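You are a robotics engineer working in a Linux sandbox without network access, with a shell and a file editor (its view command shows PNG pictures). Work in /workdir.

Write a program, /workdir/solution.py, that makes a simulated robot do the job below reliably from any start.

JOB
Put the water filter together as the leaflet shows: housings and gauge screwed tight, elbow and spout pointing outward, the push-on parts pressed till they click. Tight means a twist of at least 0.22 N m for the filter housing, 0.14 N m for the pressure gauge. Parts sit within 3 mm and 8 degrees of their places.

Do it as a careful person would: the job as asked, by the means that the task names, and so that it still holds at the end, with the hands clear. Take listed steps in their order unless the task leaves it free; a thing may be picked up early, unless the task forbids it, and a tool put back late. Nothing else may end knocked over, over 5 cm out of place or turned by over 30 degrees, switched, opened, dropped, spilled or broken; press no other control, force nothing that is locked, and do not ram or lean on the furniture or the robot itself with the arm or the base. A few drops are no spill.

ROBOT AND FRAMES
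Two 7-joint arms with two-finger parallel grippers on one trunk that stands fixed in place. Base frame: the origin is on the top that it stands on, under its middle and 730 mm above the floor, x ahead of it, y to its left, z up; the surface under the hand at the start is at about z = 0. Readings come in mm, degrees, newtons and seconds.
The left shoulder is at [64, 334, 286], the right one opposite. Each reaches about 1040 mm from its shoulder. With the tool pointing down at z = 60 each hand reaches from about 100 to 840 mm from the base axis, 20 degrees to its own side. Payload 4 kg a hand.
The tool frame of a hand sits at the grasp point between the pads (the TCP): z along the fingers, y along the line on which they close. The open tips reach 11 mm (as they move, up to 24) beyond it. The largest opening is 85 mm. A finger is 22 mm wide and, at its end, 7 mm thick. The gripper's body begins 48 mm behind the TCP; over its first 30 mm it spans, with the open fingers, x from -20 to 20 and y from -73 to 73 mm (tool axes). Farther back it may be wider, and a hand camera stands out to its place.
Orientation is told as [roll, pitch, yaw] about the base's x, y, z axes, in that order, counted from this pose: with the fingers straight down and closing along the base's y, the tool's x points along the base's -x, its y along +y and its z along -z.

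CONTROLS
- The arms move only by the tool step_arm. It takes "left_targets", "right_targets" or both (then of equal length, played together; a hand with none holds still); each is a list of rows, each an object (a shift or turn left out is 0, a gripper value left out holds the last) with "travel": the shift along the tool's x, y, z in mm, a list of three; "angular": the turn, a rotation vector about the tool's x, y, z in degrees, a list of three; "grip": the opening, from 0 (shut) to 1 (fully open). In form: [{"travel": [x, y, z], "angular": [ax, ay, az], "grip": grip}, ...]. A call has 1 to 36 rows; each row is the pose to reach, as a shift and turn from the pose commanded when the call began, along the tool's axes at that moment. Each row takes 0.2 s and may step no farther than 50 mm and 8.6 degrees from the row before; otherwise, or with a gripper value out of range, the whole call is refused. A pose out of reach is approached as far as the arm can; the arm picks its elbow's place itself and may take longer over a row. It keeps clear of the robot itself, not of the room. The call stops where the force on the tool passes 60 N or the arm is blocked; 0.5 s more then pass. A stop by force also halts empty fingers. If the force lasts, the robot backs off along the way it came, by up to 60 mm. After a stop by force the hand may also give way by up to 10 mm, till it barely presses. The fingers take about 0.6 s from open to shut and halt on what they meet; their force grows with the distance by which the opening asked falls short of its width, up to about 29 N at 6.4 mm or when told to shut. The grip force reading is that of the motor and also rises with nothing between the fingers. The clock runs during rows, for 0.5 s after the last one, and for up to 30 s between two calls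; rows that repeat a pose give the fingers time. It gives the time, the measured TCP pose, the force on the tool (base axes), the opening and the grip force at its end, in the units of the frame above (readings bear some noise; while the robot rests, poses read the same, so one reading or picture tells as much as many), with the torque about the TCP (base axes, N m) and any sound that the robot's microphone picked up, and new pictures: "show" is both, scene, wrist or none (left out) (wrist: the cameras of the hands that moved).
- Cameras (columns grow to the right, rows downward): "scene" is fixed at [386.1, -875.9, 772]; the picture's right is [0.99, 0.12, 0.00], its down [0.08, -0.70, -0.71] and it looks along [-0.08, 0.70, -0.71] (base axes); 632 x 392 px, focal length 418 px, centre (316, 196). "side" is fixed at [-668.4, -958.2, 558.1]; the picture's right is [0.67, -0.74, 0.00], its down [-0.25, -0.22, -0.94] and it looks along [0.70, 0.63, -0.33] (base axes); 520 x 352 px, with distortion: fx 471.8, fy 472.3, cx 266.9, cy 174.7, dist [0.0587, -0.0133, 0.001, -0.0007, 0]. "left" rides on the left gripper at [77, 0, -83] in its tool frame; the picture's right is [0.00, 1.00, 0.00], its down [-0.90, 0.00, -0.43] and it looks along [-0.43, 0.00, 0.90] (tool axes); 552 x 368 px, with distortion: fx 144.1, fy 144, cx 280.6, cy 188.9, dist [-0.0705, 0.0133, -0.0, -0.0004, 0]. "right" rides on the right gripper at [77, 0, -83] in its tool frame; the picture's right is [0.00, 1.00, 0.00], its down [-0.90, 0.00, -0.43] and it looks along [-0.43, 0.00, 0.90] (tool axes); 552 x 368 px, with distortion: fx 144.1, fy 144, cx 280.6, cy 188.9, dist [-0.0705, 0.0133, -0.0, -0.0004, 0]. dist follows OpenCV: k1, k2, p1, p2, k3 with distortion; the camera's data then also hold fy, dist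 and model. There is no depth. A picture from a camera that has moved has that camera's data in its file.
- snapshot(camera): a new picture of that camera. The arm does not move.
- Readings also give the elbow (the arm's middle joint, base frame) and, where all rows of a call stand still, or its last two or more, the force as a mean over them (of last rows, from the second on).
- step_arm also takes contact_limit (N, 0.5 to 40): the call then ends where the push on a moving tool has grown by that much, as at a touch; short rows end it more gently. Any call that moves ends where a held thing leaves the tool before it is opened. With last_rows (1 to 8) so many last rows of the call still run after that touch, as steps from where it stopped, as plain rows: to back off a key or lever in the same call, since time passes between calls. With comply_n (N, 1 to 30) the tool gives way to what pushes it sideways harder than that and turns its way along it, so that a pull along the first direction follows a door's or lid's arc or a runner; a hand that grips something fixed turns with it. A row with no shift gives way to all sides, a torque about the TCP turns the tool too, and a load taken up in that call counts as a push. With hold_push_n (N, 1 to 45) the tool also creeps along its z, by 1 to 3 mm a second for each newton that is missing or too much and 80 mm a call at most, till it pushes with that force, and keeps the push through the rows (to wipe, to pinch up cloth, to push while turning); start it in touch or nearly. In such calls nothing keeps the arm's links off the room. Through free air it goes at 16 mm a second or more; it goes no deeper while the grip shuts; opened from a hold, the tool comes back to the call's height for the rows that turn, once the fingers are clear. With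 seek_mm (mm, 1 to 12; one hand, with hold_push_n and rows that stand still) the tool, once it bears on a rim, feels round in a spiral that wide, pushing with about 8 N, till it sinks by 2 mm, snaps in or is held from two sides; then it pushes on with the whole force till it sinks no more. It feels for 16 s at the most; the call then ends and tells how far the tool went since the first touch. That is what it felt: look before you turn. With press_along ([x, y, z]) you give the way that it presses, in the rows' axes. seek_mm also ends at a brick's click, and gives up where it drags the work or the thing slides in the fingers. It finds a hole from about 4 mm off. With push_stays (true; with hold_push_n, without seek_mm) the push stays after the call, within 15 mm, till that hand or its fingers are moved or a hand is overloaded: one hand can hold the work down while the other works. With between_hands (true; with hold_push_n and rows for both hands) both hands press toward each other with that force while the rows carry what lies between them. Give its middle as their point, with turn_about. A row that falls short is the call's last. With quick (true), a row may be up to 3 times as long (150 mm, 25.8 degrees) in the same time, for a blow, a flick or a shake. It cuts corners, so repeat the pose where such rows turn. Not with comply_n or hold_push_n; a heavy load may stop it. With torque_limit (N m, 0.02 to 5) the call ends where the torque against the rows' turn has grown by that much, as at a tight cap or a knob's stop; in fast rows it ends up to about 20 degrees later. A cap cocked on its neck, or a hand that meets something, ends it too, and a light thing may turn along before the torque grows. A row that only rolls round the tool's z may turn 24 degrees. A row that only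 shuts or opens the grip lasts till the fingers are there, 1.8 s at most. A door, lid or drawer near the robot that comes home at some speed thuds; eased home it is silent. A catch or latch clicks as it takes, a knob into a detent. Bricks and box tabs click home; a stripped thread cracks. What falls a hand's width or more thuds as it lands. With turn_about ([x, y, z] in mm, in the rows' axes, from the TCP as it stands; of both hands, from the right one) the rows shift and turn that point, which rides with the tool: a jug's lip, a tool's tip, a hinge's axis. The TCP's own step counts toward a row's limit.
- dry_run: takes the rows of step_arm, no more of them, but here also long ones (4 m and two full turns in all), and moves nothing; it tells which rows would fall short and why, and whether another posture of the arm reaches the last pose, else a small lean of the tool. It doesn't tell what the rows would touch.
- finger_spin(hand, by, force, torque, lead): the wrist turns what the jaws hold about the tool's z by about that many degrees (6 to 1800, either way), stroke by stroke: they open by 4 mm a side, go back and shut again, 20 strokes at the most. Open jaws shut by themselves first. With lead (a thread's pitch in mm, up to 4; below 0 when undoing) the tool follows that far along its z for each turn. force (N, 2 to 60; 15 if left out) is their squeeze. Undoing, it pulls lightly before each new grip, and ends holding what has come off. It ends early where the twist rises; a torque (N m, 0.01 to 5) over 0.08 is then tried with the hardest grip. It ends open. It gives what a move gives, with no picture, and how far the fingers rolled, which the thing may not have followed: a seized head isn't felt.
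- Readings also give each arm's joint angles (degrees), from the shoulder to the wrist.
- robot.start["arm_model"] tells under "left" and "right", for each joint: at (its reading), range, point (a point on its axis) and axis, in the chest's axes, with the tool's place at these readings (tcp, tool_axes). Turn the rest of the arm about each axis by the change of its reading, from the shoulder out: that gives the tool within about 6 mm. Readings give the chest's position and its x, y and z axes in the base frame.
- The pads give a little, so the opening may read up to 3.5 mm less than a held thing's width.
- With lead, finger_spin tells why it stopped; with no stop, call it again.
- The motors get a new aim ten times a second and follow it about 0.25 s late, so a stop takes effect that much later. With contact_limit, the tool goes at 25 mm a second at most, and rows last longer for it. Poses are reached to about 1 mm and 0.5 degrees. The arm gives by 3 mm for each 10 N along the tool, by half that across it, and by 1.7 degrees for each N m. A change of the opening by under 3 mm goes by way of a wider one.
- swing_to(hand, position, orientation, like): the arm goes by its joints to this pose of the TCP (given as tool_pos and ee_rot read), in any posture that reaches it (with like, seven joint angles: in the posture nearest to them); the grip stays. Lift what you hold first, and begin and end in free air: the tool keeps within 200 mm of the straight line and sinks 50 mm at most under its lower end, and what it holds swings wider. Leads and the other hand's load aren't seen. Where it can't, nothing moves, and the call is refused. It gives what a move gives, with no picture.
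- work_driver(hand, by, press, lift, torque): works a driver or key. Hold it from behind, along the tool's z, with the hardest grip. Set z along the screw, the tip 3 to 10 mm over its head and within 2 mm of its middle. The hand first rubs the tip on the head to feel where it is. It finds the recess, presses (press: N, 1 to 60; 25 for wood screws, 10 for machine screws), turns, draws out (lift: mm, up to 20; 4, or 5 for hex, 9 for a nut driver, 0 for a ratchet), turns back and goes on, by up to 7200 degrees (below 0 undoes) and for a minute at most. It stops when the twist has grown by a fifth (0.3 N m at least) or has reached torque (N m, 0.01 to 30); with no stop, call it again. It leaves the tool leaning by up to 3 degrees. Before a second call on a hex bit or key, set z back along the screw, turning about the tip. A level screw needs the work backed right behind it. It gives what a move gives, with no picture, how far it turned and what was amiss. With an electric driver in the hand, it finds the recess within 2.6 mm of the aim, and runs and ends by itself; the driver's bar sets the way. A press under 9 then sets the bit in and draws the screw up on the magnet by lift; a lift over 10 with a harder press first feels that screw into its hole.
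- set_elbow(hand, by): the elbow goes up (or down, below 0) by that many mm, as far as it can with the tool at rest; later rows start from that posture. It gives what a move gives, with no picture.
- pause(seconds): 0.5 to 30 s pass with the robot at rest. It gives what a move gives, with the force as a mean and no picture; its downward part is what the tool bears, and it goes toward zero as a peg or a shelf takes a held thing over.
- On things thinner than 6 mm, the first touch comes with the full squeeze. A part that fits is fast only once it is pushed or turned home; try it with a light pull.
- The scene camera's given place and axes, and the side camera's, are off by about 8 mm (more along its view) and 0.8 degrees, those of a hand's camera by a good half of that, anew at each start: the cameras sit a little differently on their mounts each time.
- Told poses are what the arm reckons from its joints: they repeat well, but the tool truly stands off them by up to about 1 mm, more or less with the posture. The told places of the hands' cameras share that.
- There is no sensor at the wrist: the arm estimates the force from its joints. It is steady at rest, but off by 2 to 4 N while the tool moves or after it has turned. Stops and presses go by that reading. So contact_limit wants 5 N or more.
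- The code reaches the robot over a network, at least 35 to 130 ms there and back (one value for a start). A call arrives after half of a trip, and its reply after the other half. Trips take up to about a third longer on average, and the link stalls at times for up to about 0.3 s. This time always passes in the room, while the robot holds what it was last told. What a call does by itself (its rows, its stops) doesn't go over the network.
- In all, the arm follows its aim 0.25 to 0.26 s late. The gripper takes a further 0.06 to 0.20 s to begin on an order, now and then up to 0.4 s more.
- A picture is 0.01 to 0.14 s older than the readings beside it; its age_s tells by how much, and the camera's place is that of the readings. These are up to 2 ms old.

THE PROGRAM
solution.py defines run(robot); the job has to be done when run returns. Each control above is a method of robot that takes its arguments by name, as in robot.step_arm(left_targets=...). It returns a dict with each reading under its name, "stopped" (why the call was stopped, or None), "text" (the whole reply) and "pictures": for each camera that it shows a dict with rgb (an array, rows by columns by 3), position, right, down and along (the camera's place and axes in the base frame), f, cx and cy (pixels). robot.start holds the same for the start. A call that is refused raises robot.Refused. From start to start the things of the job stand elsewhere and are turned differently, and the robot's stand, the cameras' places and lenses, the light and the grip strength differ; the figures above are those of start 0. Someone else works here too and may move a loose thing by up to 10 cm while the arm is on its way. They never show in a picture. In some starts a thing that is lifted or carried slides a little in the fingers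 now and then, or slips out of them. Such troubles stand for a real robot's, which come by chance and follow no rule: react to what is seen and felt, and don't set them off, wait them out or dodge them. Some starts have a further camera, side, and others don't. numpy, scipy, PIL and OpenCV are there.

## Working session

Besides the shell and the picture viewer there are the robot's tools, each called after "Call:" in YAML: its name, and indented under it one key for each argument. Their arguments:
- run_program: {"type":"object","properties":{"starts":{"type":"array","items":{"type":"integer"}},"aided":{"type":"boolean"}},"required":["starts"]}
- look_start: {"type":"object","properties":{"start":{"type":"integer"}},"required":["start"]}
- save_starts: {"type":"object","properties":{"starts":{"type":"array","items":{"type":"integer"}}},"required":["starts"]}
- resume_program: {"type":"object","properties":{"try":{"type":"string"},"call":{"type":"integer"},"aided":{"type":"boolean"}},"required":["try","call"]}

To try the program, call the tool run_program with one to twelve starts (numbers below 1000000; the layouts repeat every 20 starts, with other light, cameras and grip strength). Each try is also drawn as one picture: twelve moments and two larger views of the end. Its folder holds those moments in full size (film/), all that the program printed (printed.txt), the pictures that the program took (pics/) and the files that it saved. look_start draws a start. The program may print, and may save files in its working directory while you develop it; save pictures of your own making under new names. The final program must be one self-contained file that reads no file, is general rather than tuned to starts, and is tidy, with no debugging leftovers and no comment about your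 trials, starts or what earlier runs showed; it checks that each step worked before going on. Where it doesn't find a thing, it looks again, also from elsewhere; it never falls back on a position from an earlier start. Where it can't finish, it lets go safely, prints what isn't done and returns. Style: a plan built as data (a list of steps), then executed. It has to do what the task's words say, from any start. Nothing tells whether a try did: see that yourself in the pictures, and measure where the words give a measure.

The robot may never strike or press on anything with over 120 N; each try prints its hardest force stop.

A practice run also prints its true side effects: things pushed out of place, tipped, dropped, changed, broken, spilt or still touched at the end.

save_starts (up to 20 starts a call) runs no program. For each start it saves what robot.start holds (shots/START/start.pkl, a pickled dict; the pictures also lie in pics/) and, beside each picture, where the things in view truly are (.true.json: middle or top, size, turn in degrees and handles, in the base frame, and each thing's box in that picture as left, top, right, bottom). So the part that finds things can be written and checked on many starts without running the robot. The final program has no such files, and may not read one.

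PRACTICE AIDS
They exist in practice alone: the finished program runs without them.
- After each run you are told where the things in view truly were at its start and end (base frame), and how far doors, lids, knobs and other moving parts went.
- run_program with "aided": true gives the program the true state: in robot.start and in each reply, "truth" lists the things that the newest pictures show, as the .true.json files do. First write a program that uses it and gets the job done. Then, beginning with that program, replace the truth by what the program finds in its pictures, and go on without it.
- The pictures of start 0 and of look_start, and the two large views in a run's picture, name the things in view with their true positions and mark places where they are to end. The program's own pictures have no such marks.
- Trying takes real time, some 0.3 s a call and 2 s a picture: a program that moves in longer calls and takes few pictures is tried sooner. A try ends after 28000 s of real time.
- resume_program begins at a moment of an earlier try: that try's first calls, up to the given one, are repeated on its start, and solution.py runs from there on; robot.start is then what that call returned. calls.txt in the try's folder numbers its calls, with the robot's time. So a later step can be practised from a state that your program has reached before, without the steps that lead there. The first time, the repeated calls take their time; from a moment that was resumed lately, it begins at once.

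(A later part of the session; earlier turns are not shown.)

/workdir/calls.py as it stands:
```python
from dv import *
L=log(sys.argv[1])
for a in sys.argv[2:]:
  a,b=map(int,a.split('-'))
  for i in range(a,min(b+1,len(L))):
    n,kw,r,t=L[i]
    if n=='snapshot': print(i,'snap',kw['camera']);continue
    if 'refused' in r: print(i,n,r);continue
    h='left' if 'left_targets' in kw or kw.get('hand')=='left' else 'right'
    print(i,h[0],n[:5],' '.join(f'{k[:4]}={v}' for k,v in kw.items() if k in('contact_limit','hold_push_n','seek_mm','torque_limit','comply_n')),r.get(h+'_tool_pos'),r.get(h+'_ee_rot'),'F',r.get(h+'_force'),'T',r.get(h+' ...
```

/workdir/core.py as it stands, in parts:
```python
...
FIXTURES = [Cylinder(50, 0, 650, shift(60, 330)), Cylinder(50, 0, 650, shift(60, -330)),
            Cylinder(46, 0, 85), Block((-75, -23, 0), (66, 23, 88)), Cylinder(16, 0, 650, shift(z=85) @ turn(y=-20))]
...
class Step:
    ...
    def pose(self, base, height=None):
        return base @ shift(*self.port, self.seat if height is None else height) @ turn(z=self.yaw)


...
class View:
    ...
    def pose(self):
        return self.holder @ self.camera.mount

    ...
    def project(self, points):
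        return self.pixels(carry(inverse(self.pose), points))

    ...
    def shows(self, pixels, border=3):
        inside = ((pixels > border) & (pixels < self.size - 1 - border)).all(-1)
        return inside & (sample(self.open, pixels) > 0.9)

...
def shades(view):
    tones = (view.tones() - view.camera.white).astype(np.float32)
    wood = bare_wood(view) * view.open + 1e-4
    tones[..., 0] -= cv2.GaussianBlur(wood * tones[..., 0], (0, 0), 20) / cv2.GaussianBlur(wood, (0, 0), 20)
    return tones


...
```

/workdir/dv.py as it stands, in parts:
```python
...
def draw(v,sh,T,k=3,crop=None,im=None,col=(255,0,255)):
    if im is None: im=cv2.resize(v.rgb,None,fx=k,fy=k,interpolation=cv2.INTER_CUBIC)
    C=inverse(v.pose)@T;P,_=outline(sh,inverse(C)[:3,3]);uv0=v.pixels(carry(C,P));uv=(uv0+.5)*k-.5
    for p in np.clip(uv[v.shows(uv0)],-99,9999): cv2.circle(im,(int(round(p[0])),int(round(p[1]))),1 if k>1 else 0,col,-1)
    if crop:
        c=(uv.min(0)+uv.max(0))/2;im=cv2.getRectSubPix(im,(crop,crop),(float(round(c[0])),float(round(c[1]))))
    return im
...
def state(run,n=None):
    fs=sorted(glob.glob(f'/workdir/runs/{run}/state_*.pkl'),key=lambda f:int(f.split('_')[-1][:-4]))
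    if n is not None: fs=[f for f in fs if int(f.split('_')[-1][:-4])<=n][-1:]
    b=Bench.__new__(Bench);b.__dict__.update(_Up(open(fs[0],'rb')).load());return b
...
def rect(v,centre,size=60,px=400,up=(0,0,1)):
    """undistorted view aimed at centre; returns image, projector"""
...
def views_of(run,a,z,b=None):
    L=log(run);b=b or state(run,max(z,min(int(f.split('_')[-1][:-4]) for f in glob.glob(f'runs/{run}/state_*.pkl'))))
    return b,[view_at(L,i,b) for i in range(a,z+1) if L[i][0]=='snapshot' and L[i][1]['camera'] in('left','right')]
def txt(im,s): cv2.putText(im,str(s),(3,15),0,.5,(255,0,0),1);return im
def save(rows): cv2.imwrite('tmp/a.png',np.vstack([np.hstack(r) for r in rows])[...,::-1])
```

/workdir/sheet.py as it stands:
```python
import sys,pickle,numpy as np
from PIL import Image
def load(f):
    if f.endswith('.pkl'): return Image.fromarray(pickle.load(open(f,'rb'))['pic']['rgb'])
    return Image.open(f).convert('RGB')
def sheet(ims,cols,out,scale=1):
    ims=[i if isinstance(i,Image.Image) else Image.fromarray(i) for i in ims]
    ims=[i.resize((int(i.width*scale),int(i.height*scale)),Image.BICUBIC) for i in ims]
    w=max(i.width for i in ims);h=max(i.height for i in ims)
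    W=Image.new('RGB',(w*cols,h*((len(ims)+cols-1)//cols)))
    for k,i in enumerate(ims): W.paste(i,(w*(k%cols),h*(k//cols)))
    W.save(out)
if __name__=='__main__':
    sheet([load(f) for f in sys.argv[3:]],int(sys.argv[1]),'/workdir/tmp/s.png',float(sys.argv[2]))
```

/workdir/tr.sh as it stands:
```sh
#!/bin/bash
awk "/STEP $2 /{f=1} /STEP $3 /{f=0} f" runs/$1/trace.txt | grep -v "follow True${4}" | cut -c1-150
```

```bash
cd /workdir && ./tr.sh 030_start44 12 13 | head -40; ./tr.sh 030_start72 13 14 | head; ./tr.sh 030_start46 15 16 | head -50
```

```text
[459|788] STEP 12 spout collar real 1119
[459|788] CHOOSE 12 spout collar (109, -7, 4, 0) ('left', 'lean', -8, 'tw', 0, 'yaw', -160) via None
[467|807]  LOST [('spout collar', array([109.7,  -7.9,   0. ,   0. ]))] sup 0.22 like 0.55
[467|807]  guess 1 [('0.03', 115, 6, 4, 0)]
[470|811]  look [240.4  10.4 232.9 179.9]
[470|811]  guess 2 [('0.31', 110, -8, 4, 0)]
[481|848]  guess 3 [('0.64', 110, -8, 4, 0)]
[481|848] SEARCH spout collar 5 [('collar', 110, -8, 4, 0)]
[481|848]  follow False [0. 0. 0. 0.] sup 0.75 like 0.00
[481|848] CHOOSE 12 spout collar (110, -8, 4, 0) ('left', 'lean', -8, 'tw', 0, 'yaw', -160) via None
[486|858]  LOST [('spout collar', array([109.7,  -8.2,   0. ,   0. ]))] sup 0.14 like 0.63
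[486|858]  guess 1 []
[489|863]  look [240.3  10.1 232.6 180. ]
[489|863]  guess 2 [('0.26', 110, -8, 4, 0)]
[500|900]  guess 3 [('0.67', 110, -8, 4, 0)]
[500|900] SEARCH spout collar 5 [('collar', 110, -8, 4, 0)]
[500|900]  follow False [0. 0. 0. 0.] sup 0.78 like 0.00
[500|900] CHOOSE 12 spout collar (110, -8, 4, 0) ('left', 'lean', -8, 'tw', 0, 'yaw', -160) via None
[505|911]  LOST [('spout collar', array([109.9,  -7.7,   0. ,   0. ]))] sup 0.22 like 0.54
[505|911]  guess 1 [('0.06', 112, -4, 4, 0), ('0.03', 95, 168, 4, 0)]
[508|915]  look [ 240.6   10.3  232.9 -179.8]
[508|915]  guess 2 [('0.31', 110, -8, 4, 0)]
[519|952]  guess 3 [('0.67', 110, -8, 4, 0)]
[519|952] SEARCH spout collar 5 [('collar', 110, -8, 4, 0)]
[519|952]  follow False [0. 0. 0. 0.] sup 0.78 like 0.00
[519|952] CHOOSE 12 spout collar (110, -8, 4, 0) ('left', 'lean', -8, 'tw', 0, 'yaw', -160) via None
[524|962]  LOST [('spout collar', array([110. ,  -7.8,   0. ,   0. ]))] sup 0.15 like 0.50
[524|962]  guess 1 [('0.02', 116, 0, 4, 0)]
[527|966]  look [240.4   9.6 232.8 179.9]
[527|966]  guess 2 [('0.27', 110, -8, 4, 0)]
[538|1003]  guess 3 [('0.67', 110, -8, 4, 0)]
[538|1003] SEARCH spout collar 5 [('collar', 110, -8, 4, 0)]
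[538|1003]  follow False [0. 0. 0. 0.] sup 0.77 like 1.00
[538|1003] CHOOSE 12 spout collar (110, -8, 4, 0) ('left', 'lean', -8, 'tw', 0, 'yaw', -160) via None
[543|1013]  LOST [('spout collar', array([110. ,  -7.7,   0. ,   0. ]))] sup 0.17 like 0.62
[543|1013]  guess 1 [('0.04', 109, -5, 4, 0), ('0.02', 93, 162, 4, 0)]
[546|1017]  look [ 239.9   10.5  233.1 -179.8]
[546|1017]  guess 2 [('0.32', 110, -8, 4, 0)]
[557|1054]  guess 3 [('0.67', 110, -8, 4, 0)]
[557|1054] SEARCH spout collar 5 [('collar', 110, -8, 4, 0)]
[797|1241] STEP 13 valve real 1814
[797|1241] CHOOSE 13 valve (34, 244, 16, 0) None via None
[797|1241] ROLL ('valve', 34, 244, 16, 0) False ('valve', 34, 244, 16, 0)
[797|1241] TROUBLE the valve is out of reach
[800|1241] STEP 13 valve real 1817
[800|1241] CHOOSE 13 valve (34, 244, 16, 0) None via None
[800|1241] ROLL ('valve', 34, 244, 16, 0) False ('valve', 34, 244, 16, 0)
[800|1241] TROUBLE the valve is out of reach
[803|1241] STEP 13 valve real 1819
[803|1241] CHOOSE 13 valve (34, 244, 16, 0) None via None
[715|1239] STEP 15 pressure gauge real 1768
[715|1239] CHOOSE 15 pressure gauge (192, -137, 14, 0) ('right', 'lean', 8, 'tw', 0, 'yaw', -300) via None
[724|1254] TROUBLE the pressure gauge is not in the fingers
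[727|1254] STEP 15 pressure gauge real 1785
[728|1254]  guess 1 []
[729|1257] TROUBLE the right hand did not get where it was sent
[732|1257] STEP 15 pressure gauge real 1790
[733|1257]  guess 1 []
[735|1265]  look [ 159.6 -100.3  239.2  -44.8]
[735|1265]  guess 2 [('0.22', 228, 75, 44, 90), ('0.18', 329, 69, 44, 40), ('0.18', 225, 117, 44, 90)]
[737|1276]  look [159.6 -29.6 239.9  89.9]
[737|1276]  guess 3 [('0.20', 218, 85, 44, 90), ('0.18', 225, 120, 44, 90), ('0.15', 221, 116, 44, 40)]
[740|1286]  look [370.2 -30.4 240.3   0.3]
[740|1286]  guess 4 [('0.21', 364, 289, 40, 0), ('0.21', 218, 85, 44, 90), ('0.18', 226, 194, 44, 40)]
[742|1295]  look [150.  160.  239.9  90.2]
[742|1295]  guess 5 [('0.24', 237, 322, 44, 90), ('0.23', 218, 90, 44, 90), ('0.21', 364, 289, 40, 0)]
[757|1334]  guess 3 [('0.19', 225, 329, 44, 90), ('0.15', 341, 326, 40, 0), ('0.14', 341, 326, 44, 40)]
[757|1334]  guess 8 [('0.21', 364, 289, 40, 0), ('0.19', 225, 329, 44, 90), ('0.16', 339, 240, 44, 40)]
[760|1354]  look [470.2 150.1 239.6  -0.2]
[760|1354]  guess 9 [('0.19', 225, 329, 44, 90), ('0.15', 343, 328, 44, 90), ('0.14', 331, 245, 40, 0)]
[763|1370]  look [ 190.1 -139.9  239.7  179.8]
[763|1370]  guess 10 [('0.16', 340, 240, 44, 40), ('0.14', 331, 245, 40, 0), ('0.13', 343, 328, 44, 90)]
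[769|1389]  look [ 19.6 559.3 240.  -45. ]
[769|1389]  guess 11 [('0.15', 340, 240, 44, 40), ('0.14', 331, 245, 40, 0), ('0.14', 343, 328, 44, 90)]
[773|1411]  look [480.  199.7 239.2  44.8]
[773|1411]  guess 12 [('0.14', 364, 163, 40, 0), ('0.14', 27, 27, 18, 90), ('0.14', 340, 240, 44, 40)]
[775|1425]  look [369.6 -30.2 239.8 -89.9]
[775|1425]  guess 13 [('0.13', 27, 27, 18, 90), ('0.13', 340, 240, 44, 40), ('0.13', 230, 303, 44, 90)]
[779|1442]  look [ 190.2 -140.1  239.5  -90.1]
[779|1442]  guess 14 [('0.13', 223, 297, 44, 90), ('0.13', 254, 116, 44, 90), ('0.12', 224, 186, 40, 0)]
[783|1461]  look [400.4  18.9 240.   44.9]
[783|1461]  guess 15 [('0.25', 342, 80, 44, 40), ('0.16', 360, 159, 40, 0), ('0.15', 346, 80, 40, 180)]
[794|1505]  guess 3 [('0.22', 333, 82, 44, 40), ('0.19', 351, 209, 35, 84), ('0.18', 277, 85, 40, 0)]
[794|1505]  guess 18 [('0.20', 333, 82, 44, 40), ('0.18', 338, 154, 44, 40), ('0.14', 364, 297, 40, 0)]
[803|1545]  guess 3 [('0.32', 357, 315, 33, 84), ('0.28', 258, 87, 44, 90), ('0.23', 337, 77, 44, 90)]
[803|1545] SEARCH pressure gauge 21 [('gauge', 357, 315, 33, 84)]
[803|1545] CHOOSE 15 pressure gauge (357, 315, 33, 84) None via None
[803|1545] ROLL ('gauge', 357, 315, 33, 84) False ('gauge', 357, 315, 33, 84)
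[803|1545] TROUBLE the pressure gauge is out of reach
[806|1545] STEP 15 pressure gauge real 2076
[806|1545] CHOOSE 15 pressure gauge (357, 315, 33, 84) None via None
[806|1545] ROLL ('gauge', 357, 315, 33, 84) False ('gauge', 357, 315, 33, 84)
[806|1545] TROUBLE the pressure gauge is out of reach
```

```bash
cd /workdir && cat > t.py <<'E'
from dv import *
b,V=views_of('030_start44',460,481)
ims=[]
for v in V:
    im=draw(v,FIXTURES[2:],np.eye(4),k=1);ims.append(txt(im,v.i))
print([v.i for v in V])
ims=ims[-6:]
save([ims[:3],ims[3:6]])
E
python3 t.py
```

```text
[465, 467, 470, 473, 477, 481]
```

View /workdir/tmp/a.png

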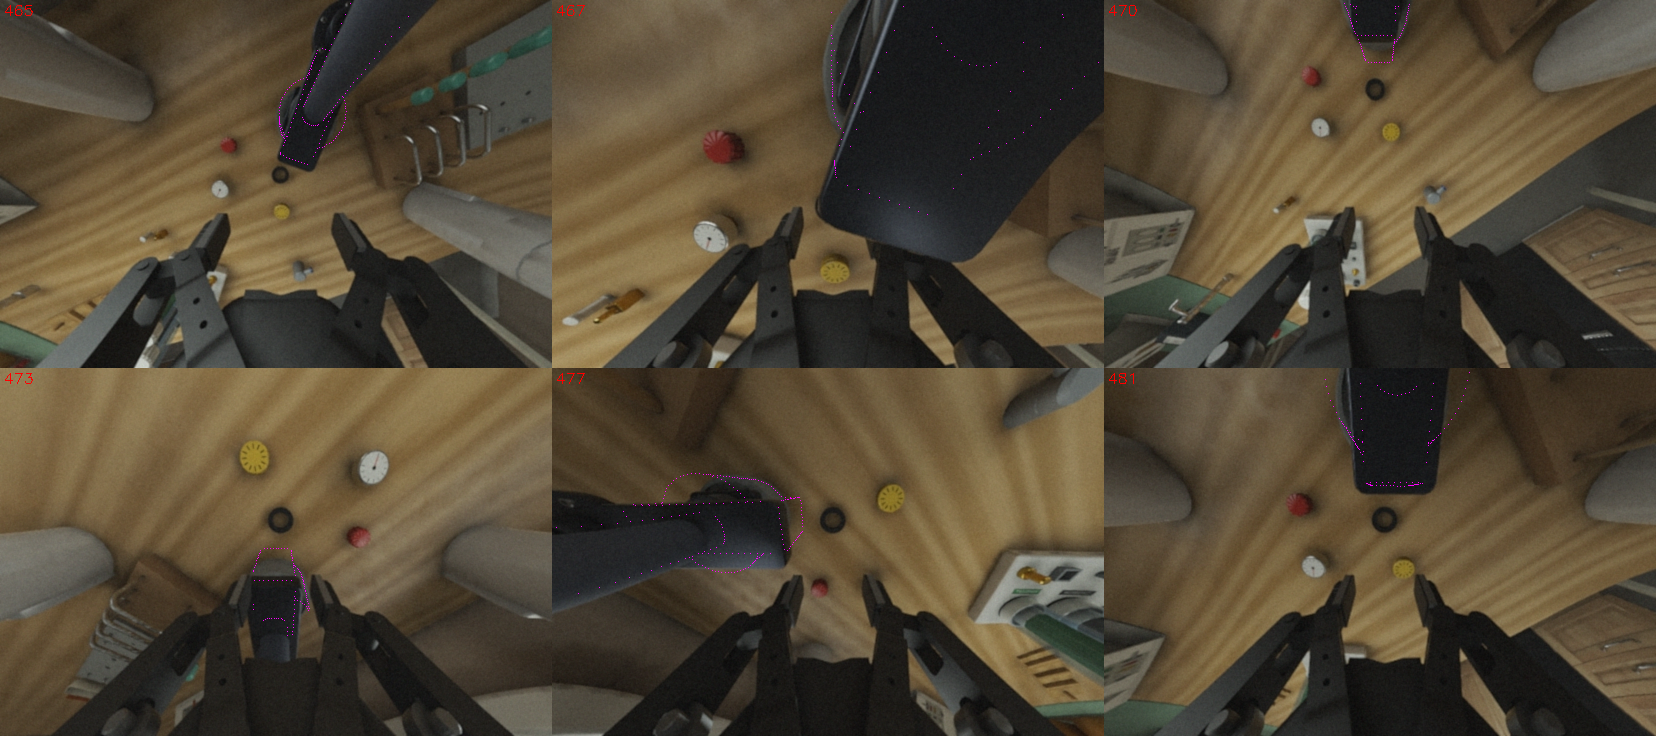

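```bash
cd /workdir && python3 calls.py 030_start46 720-736; cat > t.py <<'E'
from dv import *
b,V=views_of('030_start46',720,780)
V=[v for v in V if v.name=='right']
print([v.i for v in V])
ims=[txt(v.rgb.copy(),v.i) for v in V[:6]]
c=[txt(rect(v,np.array([190,-140,14.]),120,276)[0],v.i) for v in V if v.i in (728,733,735,737,763,779)]
save([ims[:3],ims[3:6],c])
E
python3 t.py
```

```text
720 r step_  [192.5, -135.5, 57.6] [-0.4, -7.5, -119.7] F [0.7, -0.8, 0.8] T -0.08 w 51.5  
721 r step_ cont=10 [192.2, -136.1, 39.4] [0.1, -8.0, -120.3] F [-0.5, 1.3, 0.5] T -0.05 w 51.5  
722 snap right
723 r step_  [192.2, -136.0, 39.5] [0.1, -8.0, -120.3] F [0.9, 0.8, 0.7] T -0.08 w 36.0  
724 r step_  [192.1, -135.3, 217.3] [0.1, -7.9, -120.3] F [-0.1, 0.6, -0.7] T -0.07 w 0.0  
725 snap left
726 snap right
727 snap scene
728 snap right
729 r swing  [192.1, -135.2, 216.9] [0.1, -8.2, -120.3] F [-1.0, 0.5, -0.1] T -0.03 w 0.0  ght hand): the held thing left the tool; the commanded pose is now th
730 snap left
731 snap right
732 snap scene
733 snap right
734 r swing  [159.6, -100.3, 239.2] [-0.2, 0.2, 135.2] F [-0.4, 1.1, -0.1] T -0.14 w 0.0  
735 snap right
736 r swing  [159.6, -29.6, 239.9] [0.1, 0.0, -90.1] F [-2.2, 1.7, 0.0] T 0.02 w 0.0  
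[722, 726, 728, 731, 733, 735, 737, 740, 742, 745, 749]Traceback (most recent call last):
  File "/workdir/t.py", line 7, in <module>
    save([ims[:3],ims[3:6],c])
    ~~~~^^^^^^^^^^^^^^^^^^^^^^
  File "/workdir/dv.py", line 98, in save
    def save(rows): cv2.imwrite('tmp/a.png',np.vstack([np.hstack(r) for r in rows])[...,::-1])
                                            ~~~~~~~~~^^^^^^^^^^^^^^^^^^^^^^^^^^^^^^
    return _nx.concatenate(arrs, 0, dtype=dtype, casting=casting)
           ~~~~~~~~~~~~~~~^^^^^^^^^^^^^^^^^^^^^^^^^^^^^^^^^^^^^^^
ValueError: all the input array dimensions except for the concatenation axis must match exactly, but along dimension 1, the array at index 0 has size 1656 and the array at index 2 has size 1104
```

View /workdir/tmp/a.png

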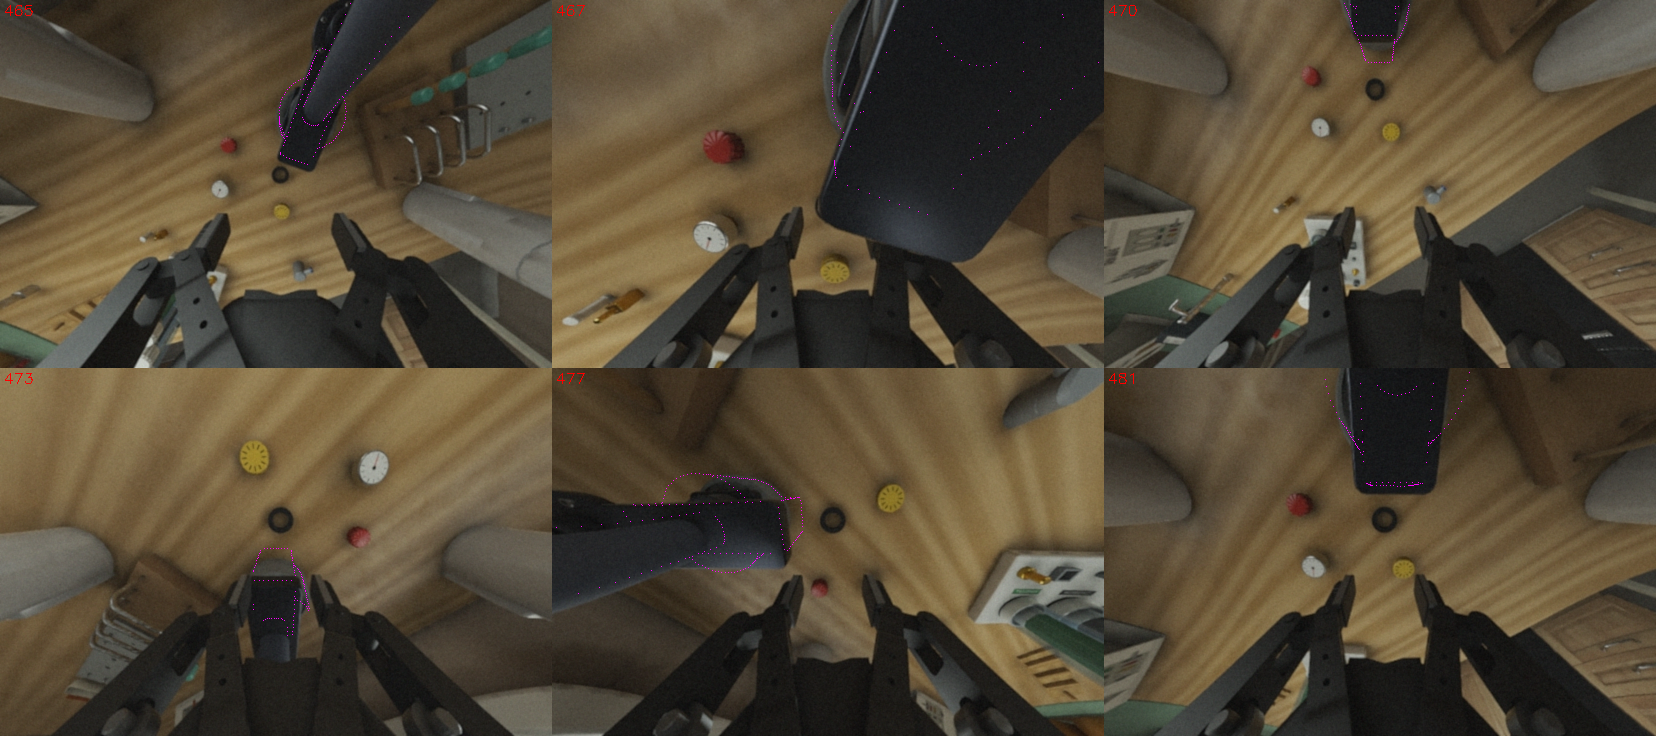

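```bash
cd /workdir && python3 - <<'E'
s=open('dv.py').read()
s=s.replace("def save(rows): cv2.imwrite('tmp/a.png',np.vstack([np.hstack(r) for r in rows])[...,::-1])",
"def save(rows):\n    R=[np.hstack(r) for r in rows if len(r)];w=max(r.shape[1] for r in R);cv2.imwrite('tmp/a.png',np.vstack([np.pad(r,((0,0),(0,w-r.shape[1]),(0,0))) for r in R])[...,::-1])")
open('dv.py','w').write(s)
E
cat > t.py <<'E'
from dv import *
b,V=views_of('030_start46',720,780)
c=[txt(rect(v,np.array([190,-140,14.]),160,276)[0],v.i) for v in V if v.i in (728,735,737,763,779,740)]
save([c[:3],c[3:]])
E
python3 t.py
```

```text
(no output)
```

View /workdir/tmp/a.png

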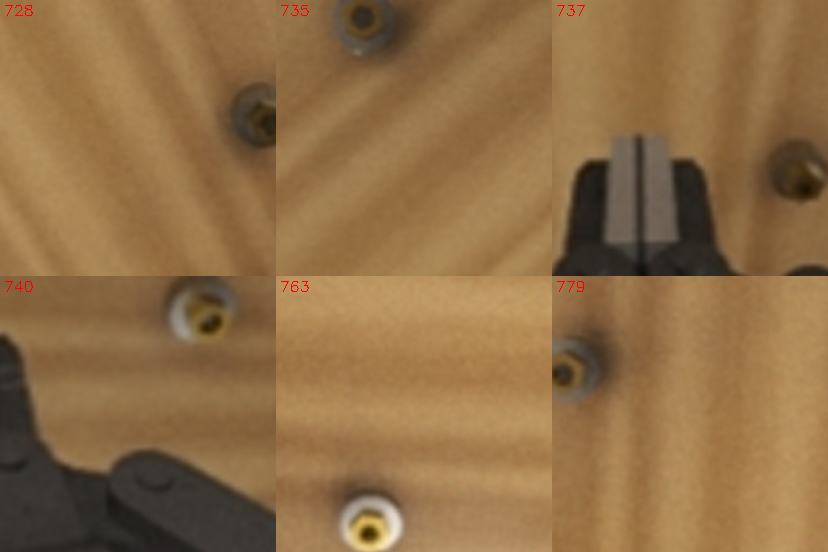

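```bash
cd /workdir && cat t3.py mkdrops.py slips.py x_drop.py; python3 slips.py 2>&1 | tail -30
```

```text
from dv import *
D=pickle.load(open('tmp/drops.pkl','rb'))
for i in map(int,sys.argv[1:]):
    d=D[i];wake(d);b=state(d['run'],d['n']);b.rack=b.rack[:3];kind=KINDS[d['k']];V=d['views'];t=time.time()
    F=b.guesses(kind,V);out=''
    if F:
        p=F[0][1];b.loose=[q for q in b.loose if q.kind is not kind]+[p];b.missing=lambda:Counter()
        if p.lying():
            try: r=choose(b,[s for s in PLAN if s.kind is kind][0]);out=r[1] and (r[1].hand.side[0],r[1].lean,int(r[2]),None if r[3] is None else (*r[3][:2,3].astype(int).tolist(),round(tilt(r[3]))))
            except Trouble as e: out=str(e)[-12:],len(b.approaches(p,16)),len(b.approaches(p,8))
    print(i,kind.name.split()[-1],d['truth'] and d['truth'][1],[('%.2f'%f,*p.middle().round().astype(int).tolist(),round(tilt(p.pose))) for f,p in F[:2]],out,'%.0fs'%(time.time()-t),flush=True)
from dv import *
import os
D=[]
for d in sorted(glob.glob('runs/027_*')+['runs/024_start51']):
    run=os.path.basename(d);L=log(run)
    for n,s in trace(run):
        if s.startswith('DROP'):
            a=s.split();b=state(run,n);k=int(a[1]);V=[view_at(L,int(i),b) for i in a[4:7]]
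            known=[p.middle() for p in b.loose if p.kind is KINDS[k]]
            tr=[(t['centre'],t['tilt']) for i in a[4:7] for t in L[int(i)][2]['truth'] if t['name']==KINDS[k].name and all(np.linalg.norm(p-t['centre'])>12 for p in known)]
            for v in V: v.image=None
            D.append(dict(run=run,n=n,k=k,at=np.array(a[2:4],float),views=V,truth=tr[-1] if tr else None))
            print(len(D)-1,run[-2:],KINDS[k].name,D[-1]['at'],D[-1]['truth'],'moving' if tr and np.abs(np.subtract(tr[0][0],tr[-1][0])).max()>2 else '')
pickle.dump(D,open('tmp/drops.pkl','wb'))
from dv import *
import os
tot=0
for d in sorted(sum([glob.glob(f'runs/{a}*') for a in sys.argv[1:]],[])):
    run=os.path.basename(d)
    try: T=trace(run)
    except Exception: continue
    picks=0;L=None;out=[]
    for n,s in T:
        if s.startswith('on '): picks+=1
        if s.startswith('CHOOSE'): cur=s
        if 'not in the fingers' in s:
            L=L or log(run);h='left' if 'left' in cur else 'right';name=s.split('the ')[1].split(' is')[0]
            j=n
            while not(L[j][0]=='snapshot'): j-=1
            fin=set()
            for e in L[n+3:n+40]:
                for t in e[2].get('truth') or []:
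                    if t['name']==name and t['tilt']>5: fin={(tuple(t['centre']),t['tilt'])}
            out.append(f"\n    pick{picks} {name} call+{n-j} {L[n][0]} dt {L[n][2]['clock']-L[j+1][2]['clock']:.1f} from {L[j+1][2][h+'_tool_pos']} at {L[n][2][h+'_tool_pos']} {L[n][2].get('heard')} -> {fin}")
    tot+=picks
    print(run[:3]+'_'+run[9:],picks,*out[:1],end='\n' if out else '; ')
print(tot)
def _run(robot):
    bench=Bench(robot);bench.set_up()
    rng=np.random.default_rng(int(abs(bench.base[1,3])))
    for kind in [CAP,GAUGE,VALVE,SCREEN,KNOB,MARKER,ELBOW,CAP,(WHITE,BLACK,GREEN)[rng.integers(3)],HOUSING,SPOUT]:
        try:
            part=[p for p in bench.loose if p.kind is kind][0];src=bench.approaches(part,16)
            c,g,pose=stopover(bench,kind,src)
            if not take(bench,part,g,src[g].spin): continue
            h=g.hand;bring(bench,h,pose);top=h.pose;b=h.stance(top)[0];pitch=rng.uniform(75,105)
            opts=[tool_pose((*pose[:2,3],190+max(0,330*np.sin(np.radians(pitch-90)))),b+d,-pitch) for d in (0,25,-25,50,-50,75,-75)]
            opts=[o for o in opts if h.reaches(o) and clearance(FIXTURES,carry(o,hand_points(40))).min()>30 and bench.table.at(bench.area(),carry(o,[(0,0,-300)]))[0]]
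            if opts: h.swing(opts[0])
            else: h.move(shift(z=30)@h.pose@turn(y=60)) 
            h.held=None;h.grip(85);robot.pause(seconds=3);h.lift(40);h.swing(shift(z=20)@top)
            V=[h.look()];n=[robot.n]
            for i in range(2):
                hh,p=bench.next_lookout(V,np.clip((250-bench.table.distance(pose[:3,3]))/250,0,1),0);bench.send(hh,p);V.append(hh.look());n.append(robot.n)
            _say('DROP',KINDS.index(kind),*pose[:2,3],*n,len(opts));_save(bench,PLAN[3])
            bench.rack.append(Cylinder(40,0,1,pose))
        except Exception as e:
            _say('ERR',_tb.format_exc()[-200:])
            for h in bench.hands: h.held=None;h.grip(85)
0
```

```bash
cd /workdir && sed -i 's/\*out\[:1\]/*out[:3]/' slips.py && python3 slips.py 02 03 2>&1 | cut -c1-230 | grep -v '^[0-9_; ]*$' | tail -50; ls runs | tr '\n' ' '
```

```text
    pick4 black cartridge call+2 step_arm dt 1.8 from [364.7, -7.7, 93.4] at [365.0, -7.5, 272.5] None -> set()
    pick3 sealing ring call+1 step_arm dt 0.0 from [283.5, 149.1, 50.9] at [283.5, 149.1, 50.9] None -> {((303.0, 137.0, 43.0), 34)}
    pick4 black cartridge call+4 swing_to dt 5.5 from [104.9, 567.6, 93.2] at [265.9, 488.4, 286.1] None -> {((330.0, 515.0, 18.0), 90)}
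    pick5 green cartridge call+2 step_arm dt 2.1 from [339.0, 875.8, 93.2] at [338.7, 876.1, 271.4] None -> {((271.0, 881.0, 23.0), 85)}
    pick3 sealing ring call+1 step_arm dt 0.0 from [278.9, 402.9, 52.6] at [278.9, 402.9, 52.6] None -> {((290.0, 387.0, 39.0), 22)}
    pick11 filter housing call+3 swing_to dt 4.5 from [26.9, -504.7, 125.2] at [167.8, -566.9, 317.8] thud -> {((161.0, -658.0, 28.0), 90)}
    pick6 centering cap call+3 swing_to dt 4.1 from [321.1, 658.4, 27.2] at [273.1, 452.1, 205.0] thud -> {((256.0, 502.0, 234.0), 180)} 
    pick6 centering cap call+1 step_arm dt 0.0 from [213.4, 554.8, 28.9] at [213.4, 554.8, 28.9] None -> {((314.0, 374.0, 219.0), 180)} 
    pick7 centering cap call+1 step_arm dt 0.0 from [443.3, 609.3, 28.4] at [443.3, 609.3, 28.4] None -> {((389.0, 657.0, 8.0), 180)}
    pick11 filter housing call+2 step_arm dt 1.9 from [187.2, -295.8, 124.9] at [188.1, -295.5, 303.5] None -> set()
    pick15 pressure gauge call+2 step_arm dt 1.3 from [192.2, -136.0, 39.5] at [192.1, -135.3, 217.3] None -> {((258.0, -167.0, 14.0), 180)}
    pick5 green cartridge call+3 swing_to dt 4.1 from [421.5, 318.7, 93.6] at [363.0, 165.2, 286.7] thud -> {((507.0, -7.0, 18.0), 90)} 
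    pick5 green cartridge call+1 step_arm dt 0.0 from [470.3, 17.5, 74.7] at [470.3, 17.5, 74.7] thud -> {((426.0, -104.0, 241.0), 61)}
    pick5 green cartridge call+3 swing_to dt 4.2 from [274.1, 567.3, 92.9] at [340.1, 403.0, 285.9] thud -> {((266.0, 534.0, 18.0), 90)} 
    pick5 green cartridge call+2 step_arm dt 1.5 from [313.7, 497.6, 31.5] at [312.5, 496.4, 240.5] thud -> {((266.0, 534.0, 18.0), 90)}
002_start0 003_start0 004_start0 005_start0 006_start0 007_start0 008_start20 008_start24 009_start21 009_start22 009_start23 009_start26 009_start27 009_start29 009_start31 009_start33 009_start34 009_start35 009_start36 009_start38 010_start40 010_start41 011_start40 012_start40 013_start40 014_start40 015_start40 016_start40 017_start40 018_start40 019_start40 020_start40 021_start40 022_start42 022_start43 022_start44 022_start45 022_start46 022_start47 022_start52 022_start53 022_start54 022_start55 022_start57 022_start61 023_start43 023_start48 023_start49 023_start50 023_start51 023_start53 023_start56 023_start58 023_start59 023_start65 023_start67 023_start72 024_start50 024_start51 024_start65 025_start44 025_start50 025_start58 025_start65 025_start67 025_start72 026_start65 027_start42 027_start48 027_start51 027_start57 028_start57 029_start57 030_start44 030_start46 030_start48 030_start50 030_start54 030_start55 030_start57 030_start58 030_start65 030_start72 
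```

```bash
cd /workdir && ./tr.sh 030_start65 19 20 | head -24; ./tr.sh 030_start48 19 20 | head -24
```

```text
[880|1873] STEP 19 spout real 2691
[881|1873]  guess 1 [('0.19', 236, 38, 38, 91), ('0.17', 238, 36, 38, 91), ('0.16', 436, 224, 12, 91)]
[883|1887]  look [189.8 140.2 277.6  89.9]
[883|1887]  guess 2 [('0.21', 192, 100, 26, 83), ('0.20', 250, 159, 26, 88), ('0.19', 250, 154, 38, 91)]
[885|1904]  look [249.7  10.2 278.  -89.9]
[885|1904]  guess 3 [('0.29', 262, -97, 38, 91), ('0.24', 262, -97, 38, 91), ('0.20', 255, -97, 38, 91)]
[896|1944]  guess 3 [('0.26', 262, -96, 38, 91), ('0.21', 277, -96, 38, 91), ('0.17', 247, -96, 38, 91)]
[896|1944]  guess 6 [('0.25', 253, -96, 38, 91), ('0.22', 276, -96, 38, 91), ('0.19', 195, -28, 38, 91)]
[899|1969]  look [290.1 360.  277.9  89.9]
[899|1969]  guess 7 [('0.25', 253, -96, 38, 91), ('0.22', 276, -96, 38, 91), ('0.19', 195, -28, 38, 91)]
[903|1985]  look [460.1 -19.6 278.    0. ]
[903|1985]  guess 8 [('0.25', 253, -96, 38, 91), ('0.22', 276, -96, 38, 91), ('0.19', 240, -96, 38, 91)]
[906|2003]  look [  79.8 -140.4  277.8 -135.2]
[906|2003]  guess 9 [('0.27', 262, -96, 38, 91), ('0.22', 276, -96, 38, 91), ('0.18', 195, -28, 38, 91)]
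[909|2023]  look [ 480.2 -120.   278.2  -44.9]
[909|2023]  guess 10 [('0.26', 262, -96, 38, 91), ('0.21', 276, -96, 38, 91), ('0.18', 240, -96, 38, 91)]
[913|2041]  look [320.1 330.7 278.5  45.1]
[913|2041]  guess 11 [('0.26', 262, -96, 38, 91), ('0.21', 276, -96, 38, 91), ('0.18', 240, -96, 38, 91)]
[925|2083]  guess 3 [('0.18', 191, -24, 21, 88), ('0.15', 190, -32, 38, 91), ('0.14', 254, 60, 38, 91)]
[925|2083]  guess 14 [('0.24', 258, -96, 38, 91), ('0.22', 279, -96, 38, 91), ('0.19', 437, 229, 12, 91)]
[940|2131]  guess 3 [('0.21', 269, 163, 35, 73), ('0.18', 331, 117, 38, 91), ('0.18', 263, 163, 38, 91)]
[940|2131]  guess 17 [('0.24', 258, -96, 38, 91), ('0.22', 279, -96, 38, 91), ('0.18', 196, -33, 38, 91)]
[946|2165]  guess 18 [('0.24', 258, -96, 38, 91), ('0.22', 279, -96, 38, 91), ('0.18', 196, -33, 38, 91)]
[946|2165]  guess 18 [('0.24', 258, -96, 38, 91), ('0.22', 279, -96, 38, 91), ('0.18', 196, -33, 38, 91)]
[1259|2346] STEP 19 spout real 2978
[1260|2346]  guess 1 [('0.31', 209, 153, 38, 91), ('0.28', 209, 153, 38, 91), ('0.23', 248, 207, 38, 91)]
[1271|2371]  guess 3 [('0.26', 272, 202, 25, 83), ('0.22', 201, 6, 38, 91), ('0.21', 201, 26, 38, 91)]
[1271|2371]  guess 4 [('0.24', 272, 202, 25, 83), ('0.22', 201, 6, 38, 91), ('0.22', 201, 26, 38, 91)]
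[1274|2391]  look [250.3 259.9 277.8  45.3]
[1274|2391]  guess 5 [('0.29', 309, 33, 94, 0), ('0.24', 272, 202, 25, 83), ('0.22', 201, 6, 38, 91)]
[1283|2417]  guess 3 [('0.26', 335, 128, 38, 91), ('0.24', 337, 148, 38, 91), ('0.24', 329, 7, 38, 91)]
[1283|2417]  guess 8 [('0.24', 272, 202, 25, 83), ('0.22', 213, 491, 68, 0), ('0.21', 331, 8, 38, 91)]
[1294|2465]  guess 3 [('0.24', 281, 203, 23, 89), ('0.18', 484, 321, 12, 91), ('0.16', 299, 200, 38, 91)]
[1294|2465]  guess 11 [('0.26', 281, 203, 22, 90), ('0.23', 484, 326, 12, 91), ('0.23', 331, 8, 38, 91)]
[1308|2519]  guess 3 [('0.16', 492, 498, 12, 91), ('0.16', 491, 475, 12, 91), ('0.16', 487, 322, 12, 91)]
[1308|2519]  guess 14 [('0.25', 281, 203, 22, 89), ('0.22', 331, 8, 38, 91), ('0.22', 213, 491, 68, 0)]
[1319|2558]  guess 3 [('0.21', 339, 148, 38, 91), ('0.20', 337, 128, 38, 91), ('0.17', 329, -14, 38, 91)]
[1319|2558]  guess 17 [('0.26', 327, 7, 38, 91), ('0.25', 281, 203, 22, 89), ('0.23', 326, 7, 38, 91)]
[1332|2602]  guess 3 [('0.19', 114, 598, 12, 91), ('0.18', 115, 598, 12, 91), ('0.15', 235, 338, 68, 0)]
[1332|2602]  guess 20 [('0.31', 114, 591, 12, 91), ('0.26', 327, 7, 38, 91), ('0.24', 281, 203, 22, 89)]
[1344|2640]  guess 3 [('0.21', 114, 591, 12, 91), ('0.21', 117, 591, 12, 91), ('0.14', 118, 591, 12, 91)]
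[1344|2640]  guess 23 [('0.26', 327, 7, 38, 91), ('0.24', 281, 203, 22, 89), ('0.23', 326, 7, 38, 91)]
[1350|2673]  look [ 149.4 -159.6  277.9 -134.9]
[1350|2673]  guess 24 [('0.25', 327, 8, 38, 91), ('0.25', 328, 53, 38, 91), ('0.24', 281, 203, 22, 89)]
[1360|2712]  guess 3 [('0.23', 245, 15, 38, 91), ('0.22', 337, 131, 38, 91), ('0.20', 244, 16, 38, 91)]
[1360|2712]  guess 27 [('0.27', 328, 53, 38, 91), ('0.24', 281, 203, 22, 89), ('0.22', 328, 35, 38, 91)]
[1362|2746]  look [460.1 -39.6 277.5 -44.8]
[1362|2746]  guess 28 [('0.26', 328, 53, 38, 91), ('0.22', 328, 35, 38, 91), ('0.21', 324, -3, 38, 91)]
```

```bash
cd /workdir && cat > t.py <<'E'
from dv import *
C=[('030_start65',880,925,(322,490)),('030_start48',1259,1345,(114,591)),('030_start46',727,780,(258,-167))]
out=[];rows=[]
for run,a,z,c in C:
    b,V=views_of(run,a,z,state(run,a))
    V=[v for v in V if v.i>a]
    for v in V: v.truth=None
    out.append(dict(run=run,n=a,views=V,c=c))
    c=np.array([*c,10.])
    W=sorted([v for v in V if v.shows(v.project(c[None]))[0]],key=lambda v:np.linalg.norm(v.pose[:3,3]-c))
    W=W[:1]+W[2:3]+W[3:8][-4:] if len(W)>6 else W[:6]
    r1=[];r2=[]
    for v in W:
        r1.append(txt(rect(v,c,260,240)[0],'%d %d'%(v.i,np.linalg.norm(v.pose[:3,3]-c))))
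        t=shades(v);wood=v.camera.wood[1:];col=t[...,1:]
        along, across = col @ wood / (wood @ wood), col @ (-wood[1], wood[0]) / (wood @ wood)
        m=np.dstack([abs(along-1)/0.7,abs(across)/0.35,np.maximum(t[...,0]/0.4,-t[...,0]/0.8)])
        rgb=v.rgb;v.rgb=(np.clip(m,0,1)*255).astype(np.uint8);r2.append(rect(v,c,260,240)[0]);v.rgb=rgb
    rows+=[r1,r2]
    for v in V: v.image=None;v.memory={}
pickle.dump(out,open('tmp/slips.pkl','wb'))
save(rows)
E
python3 t.py
```

```text
(no output)
```

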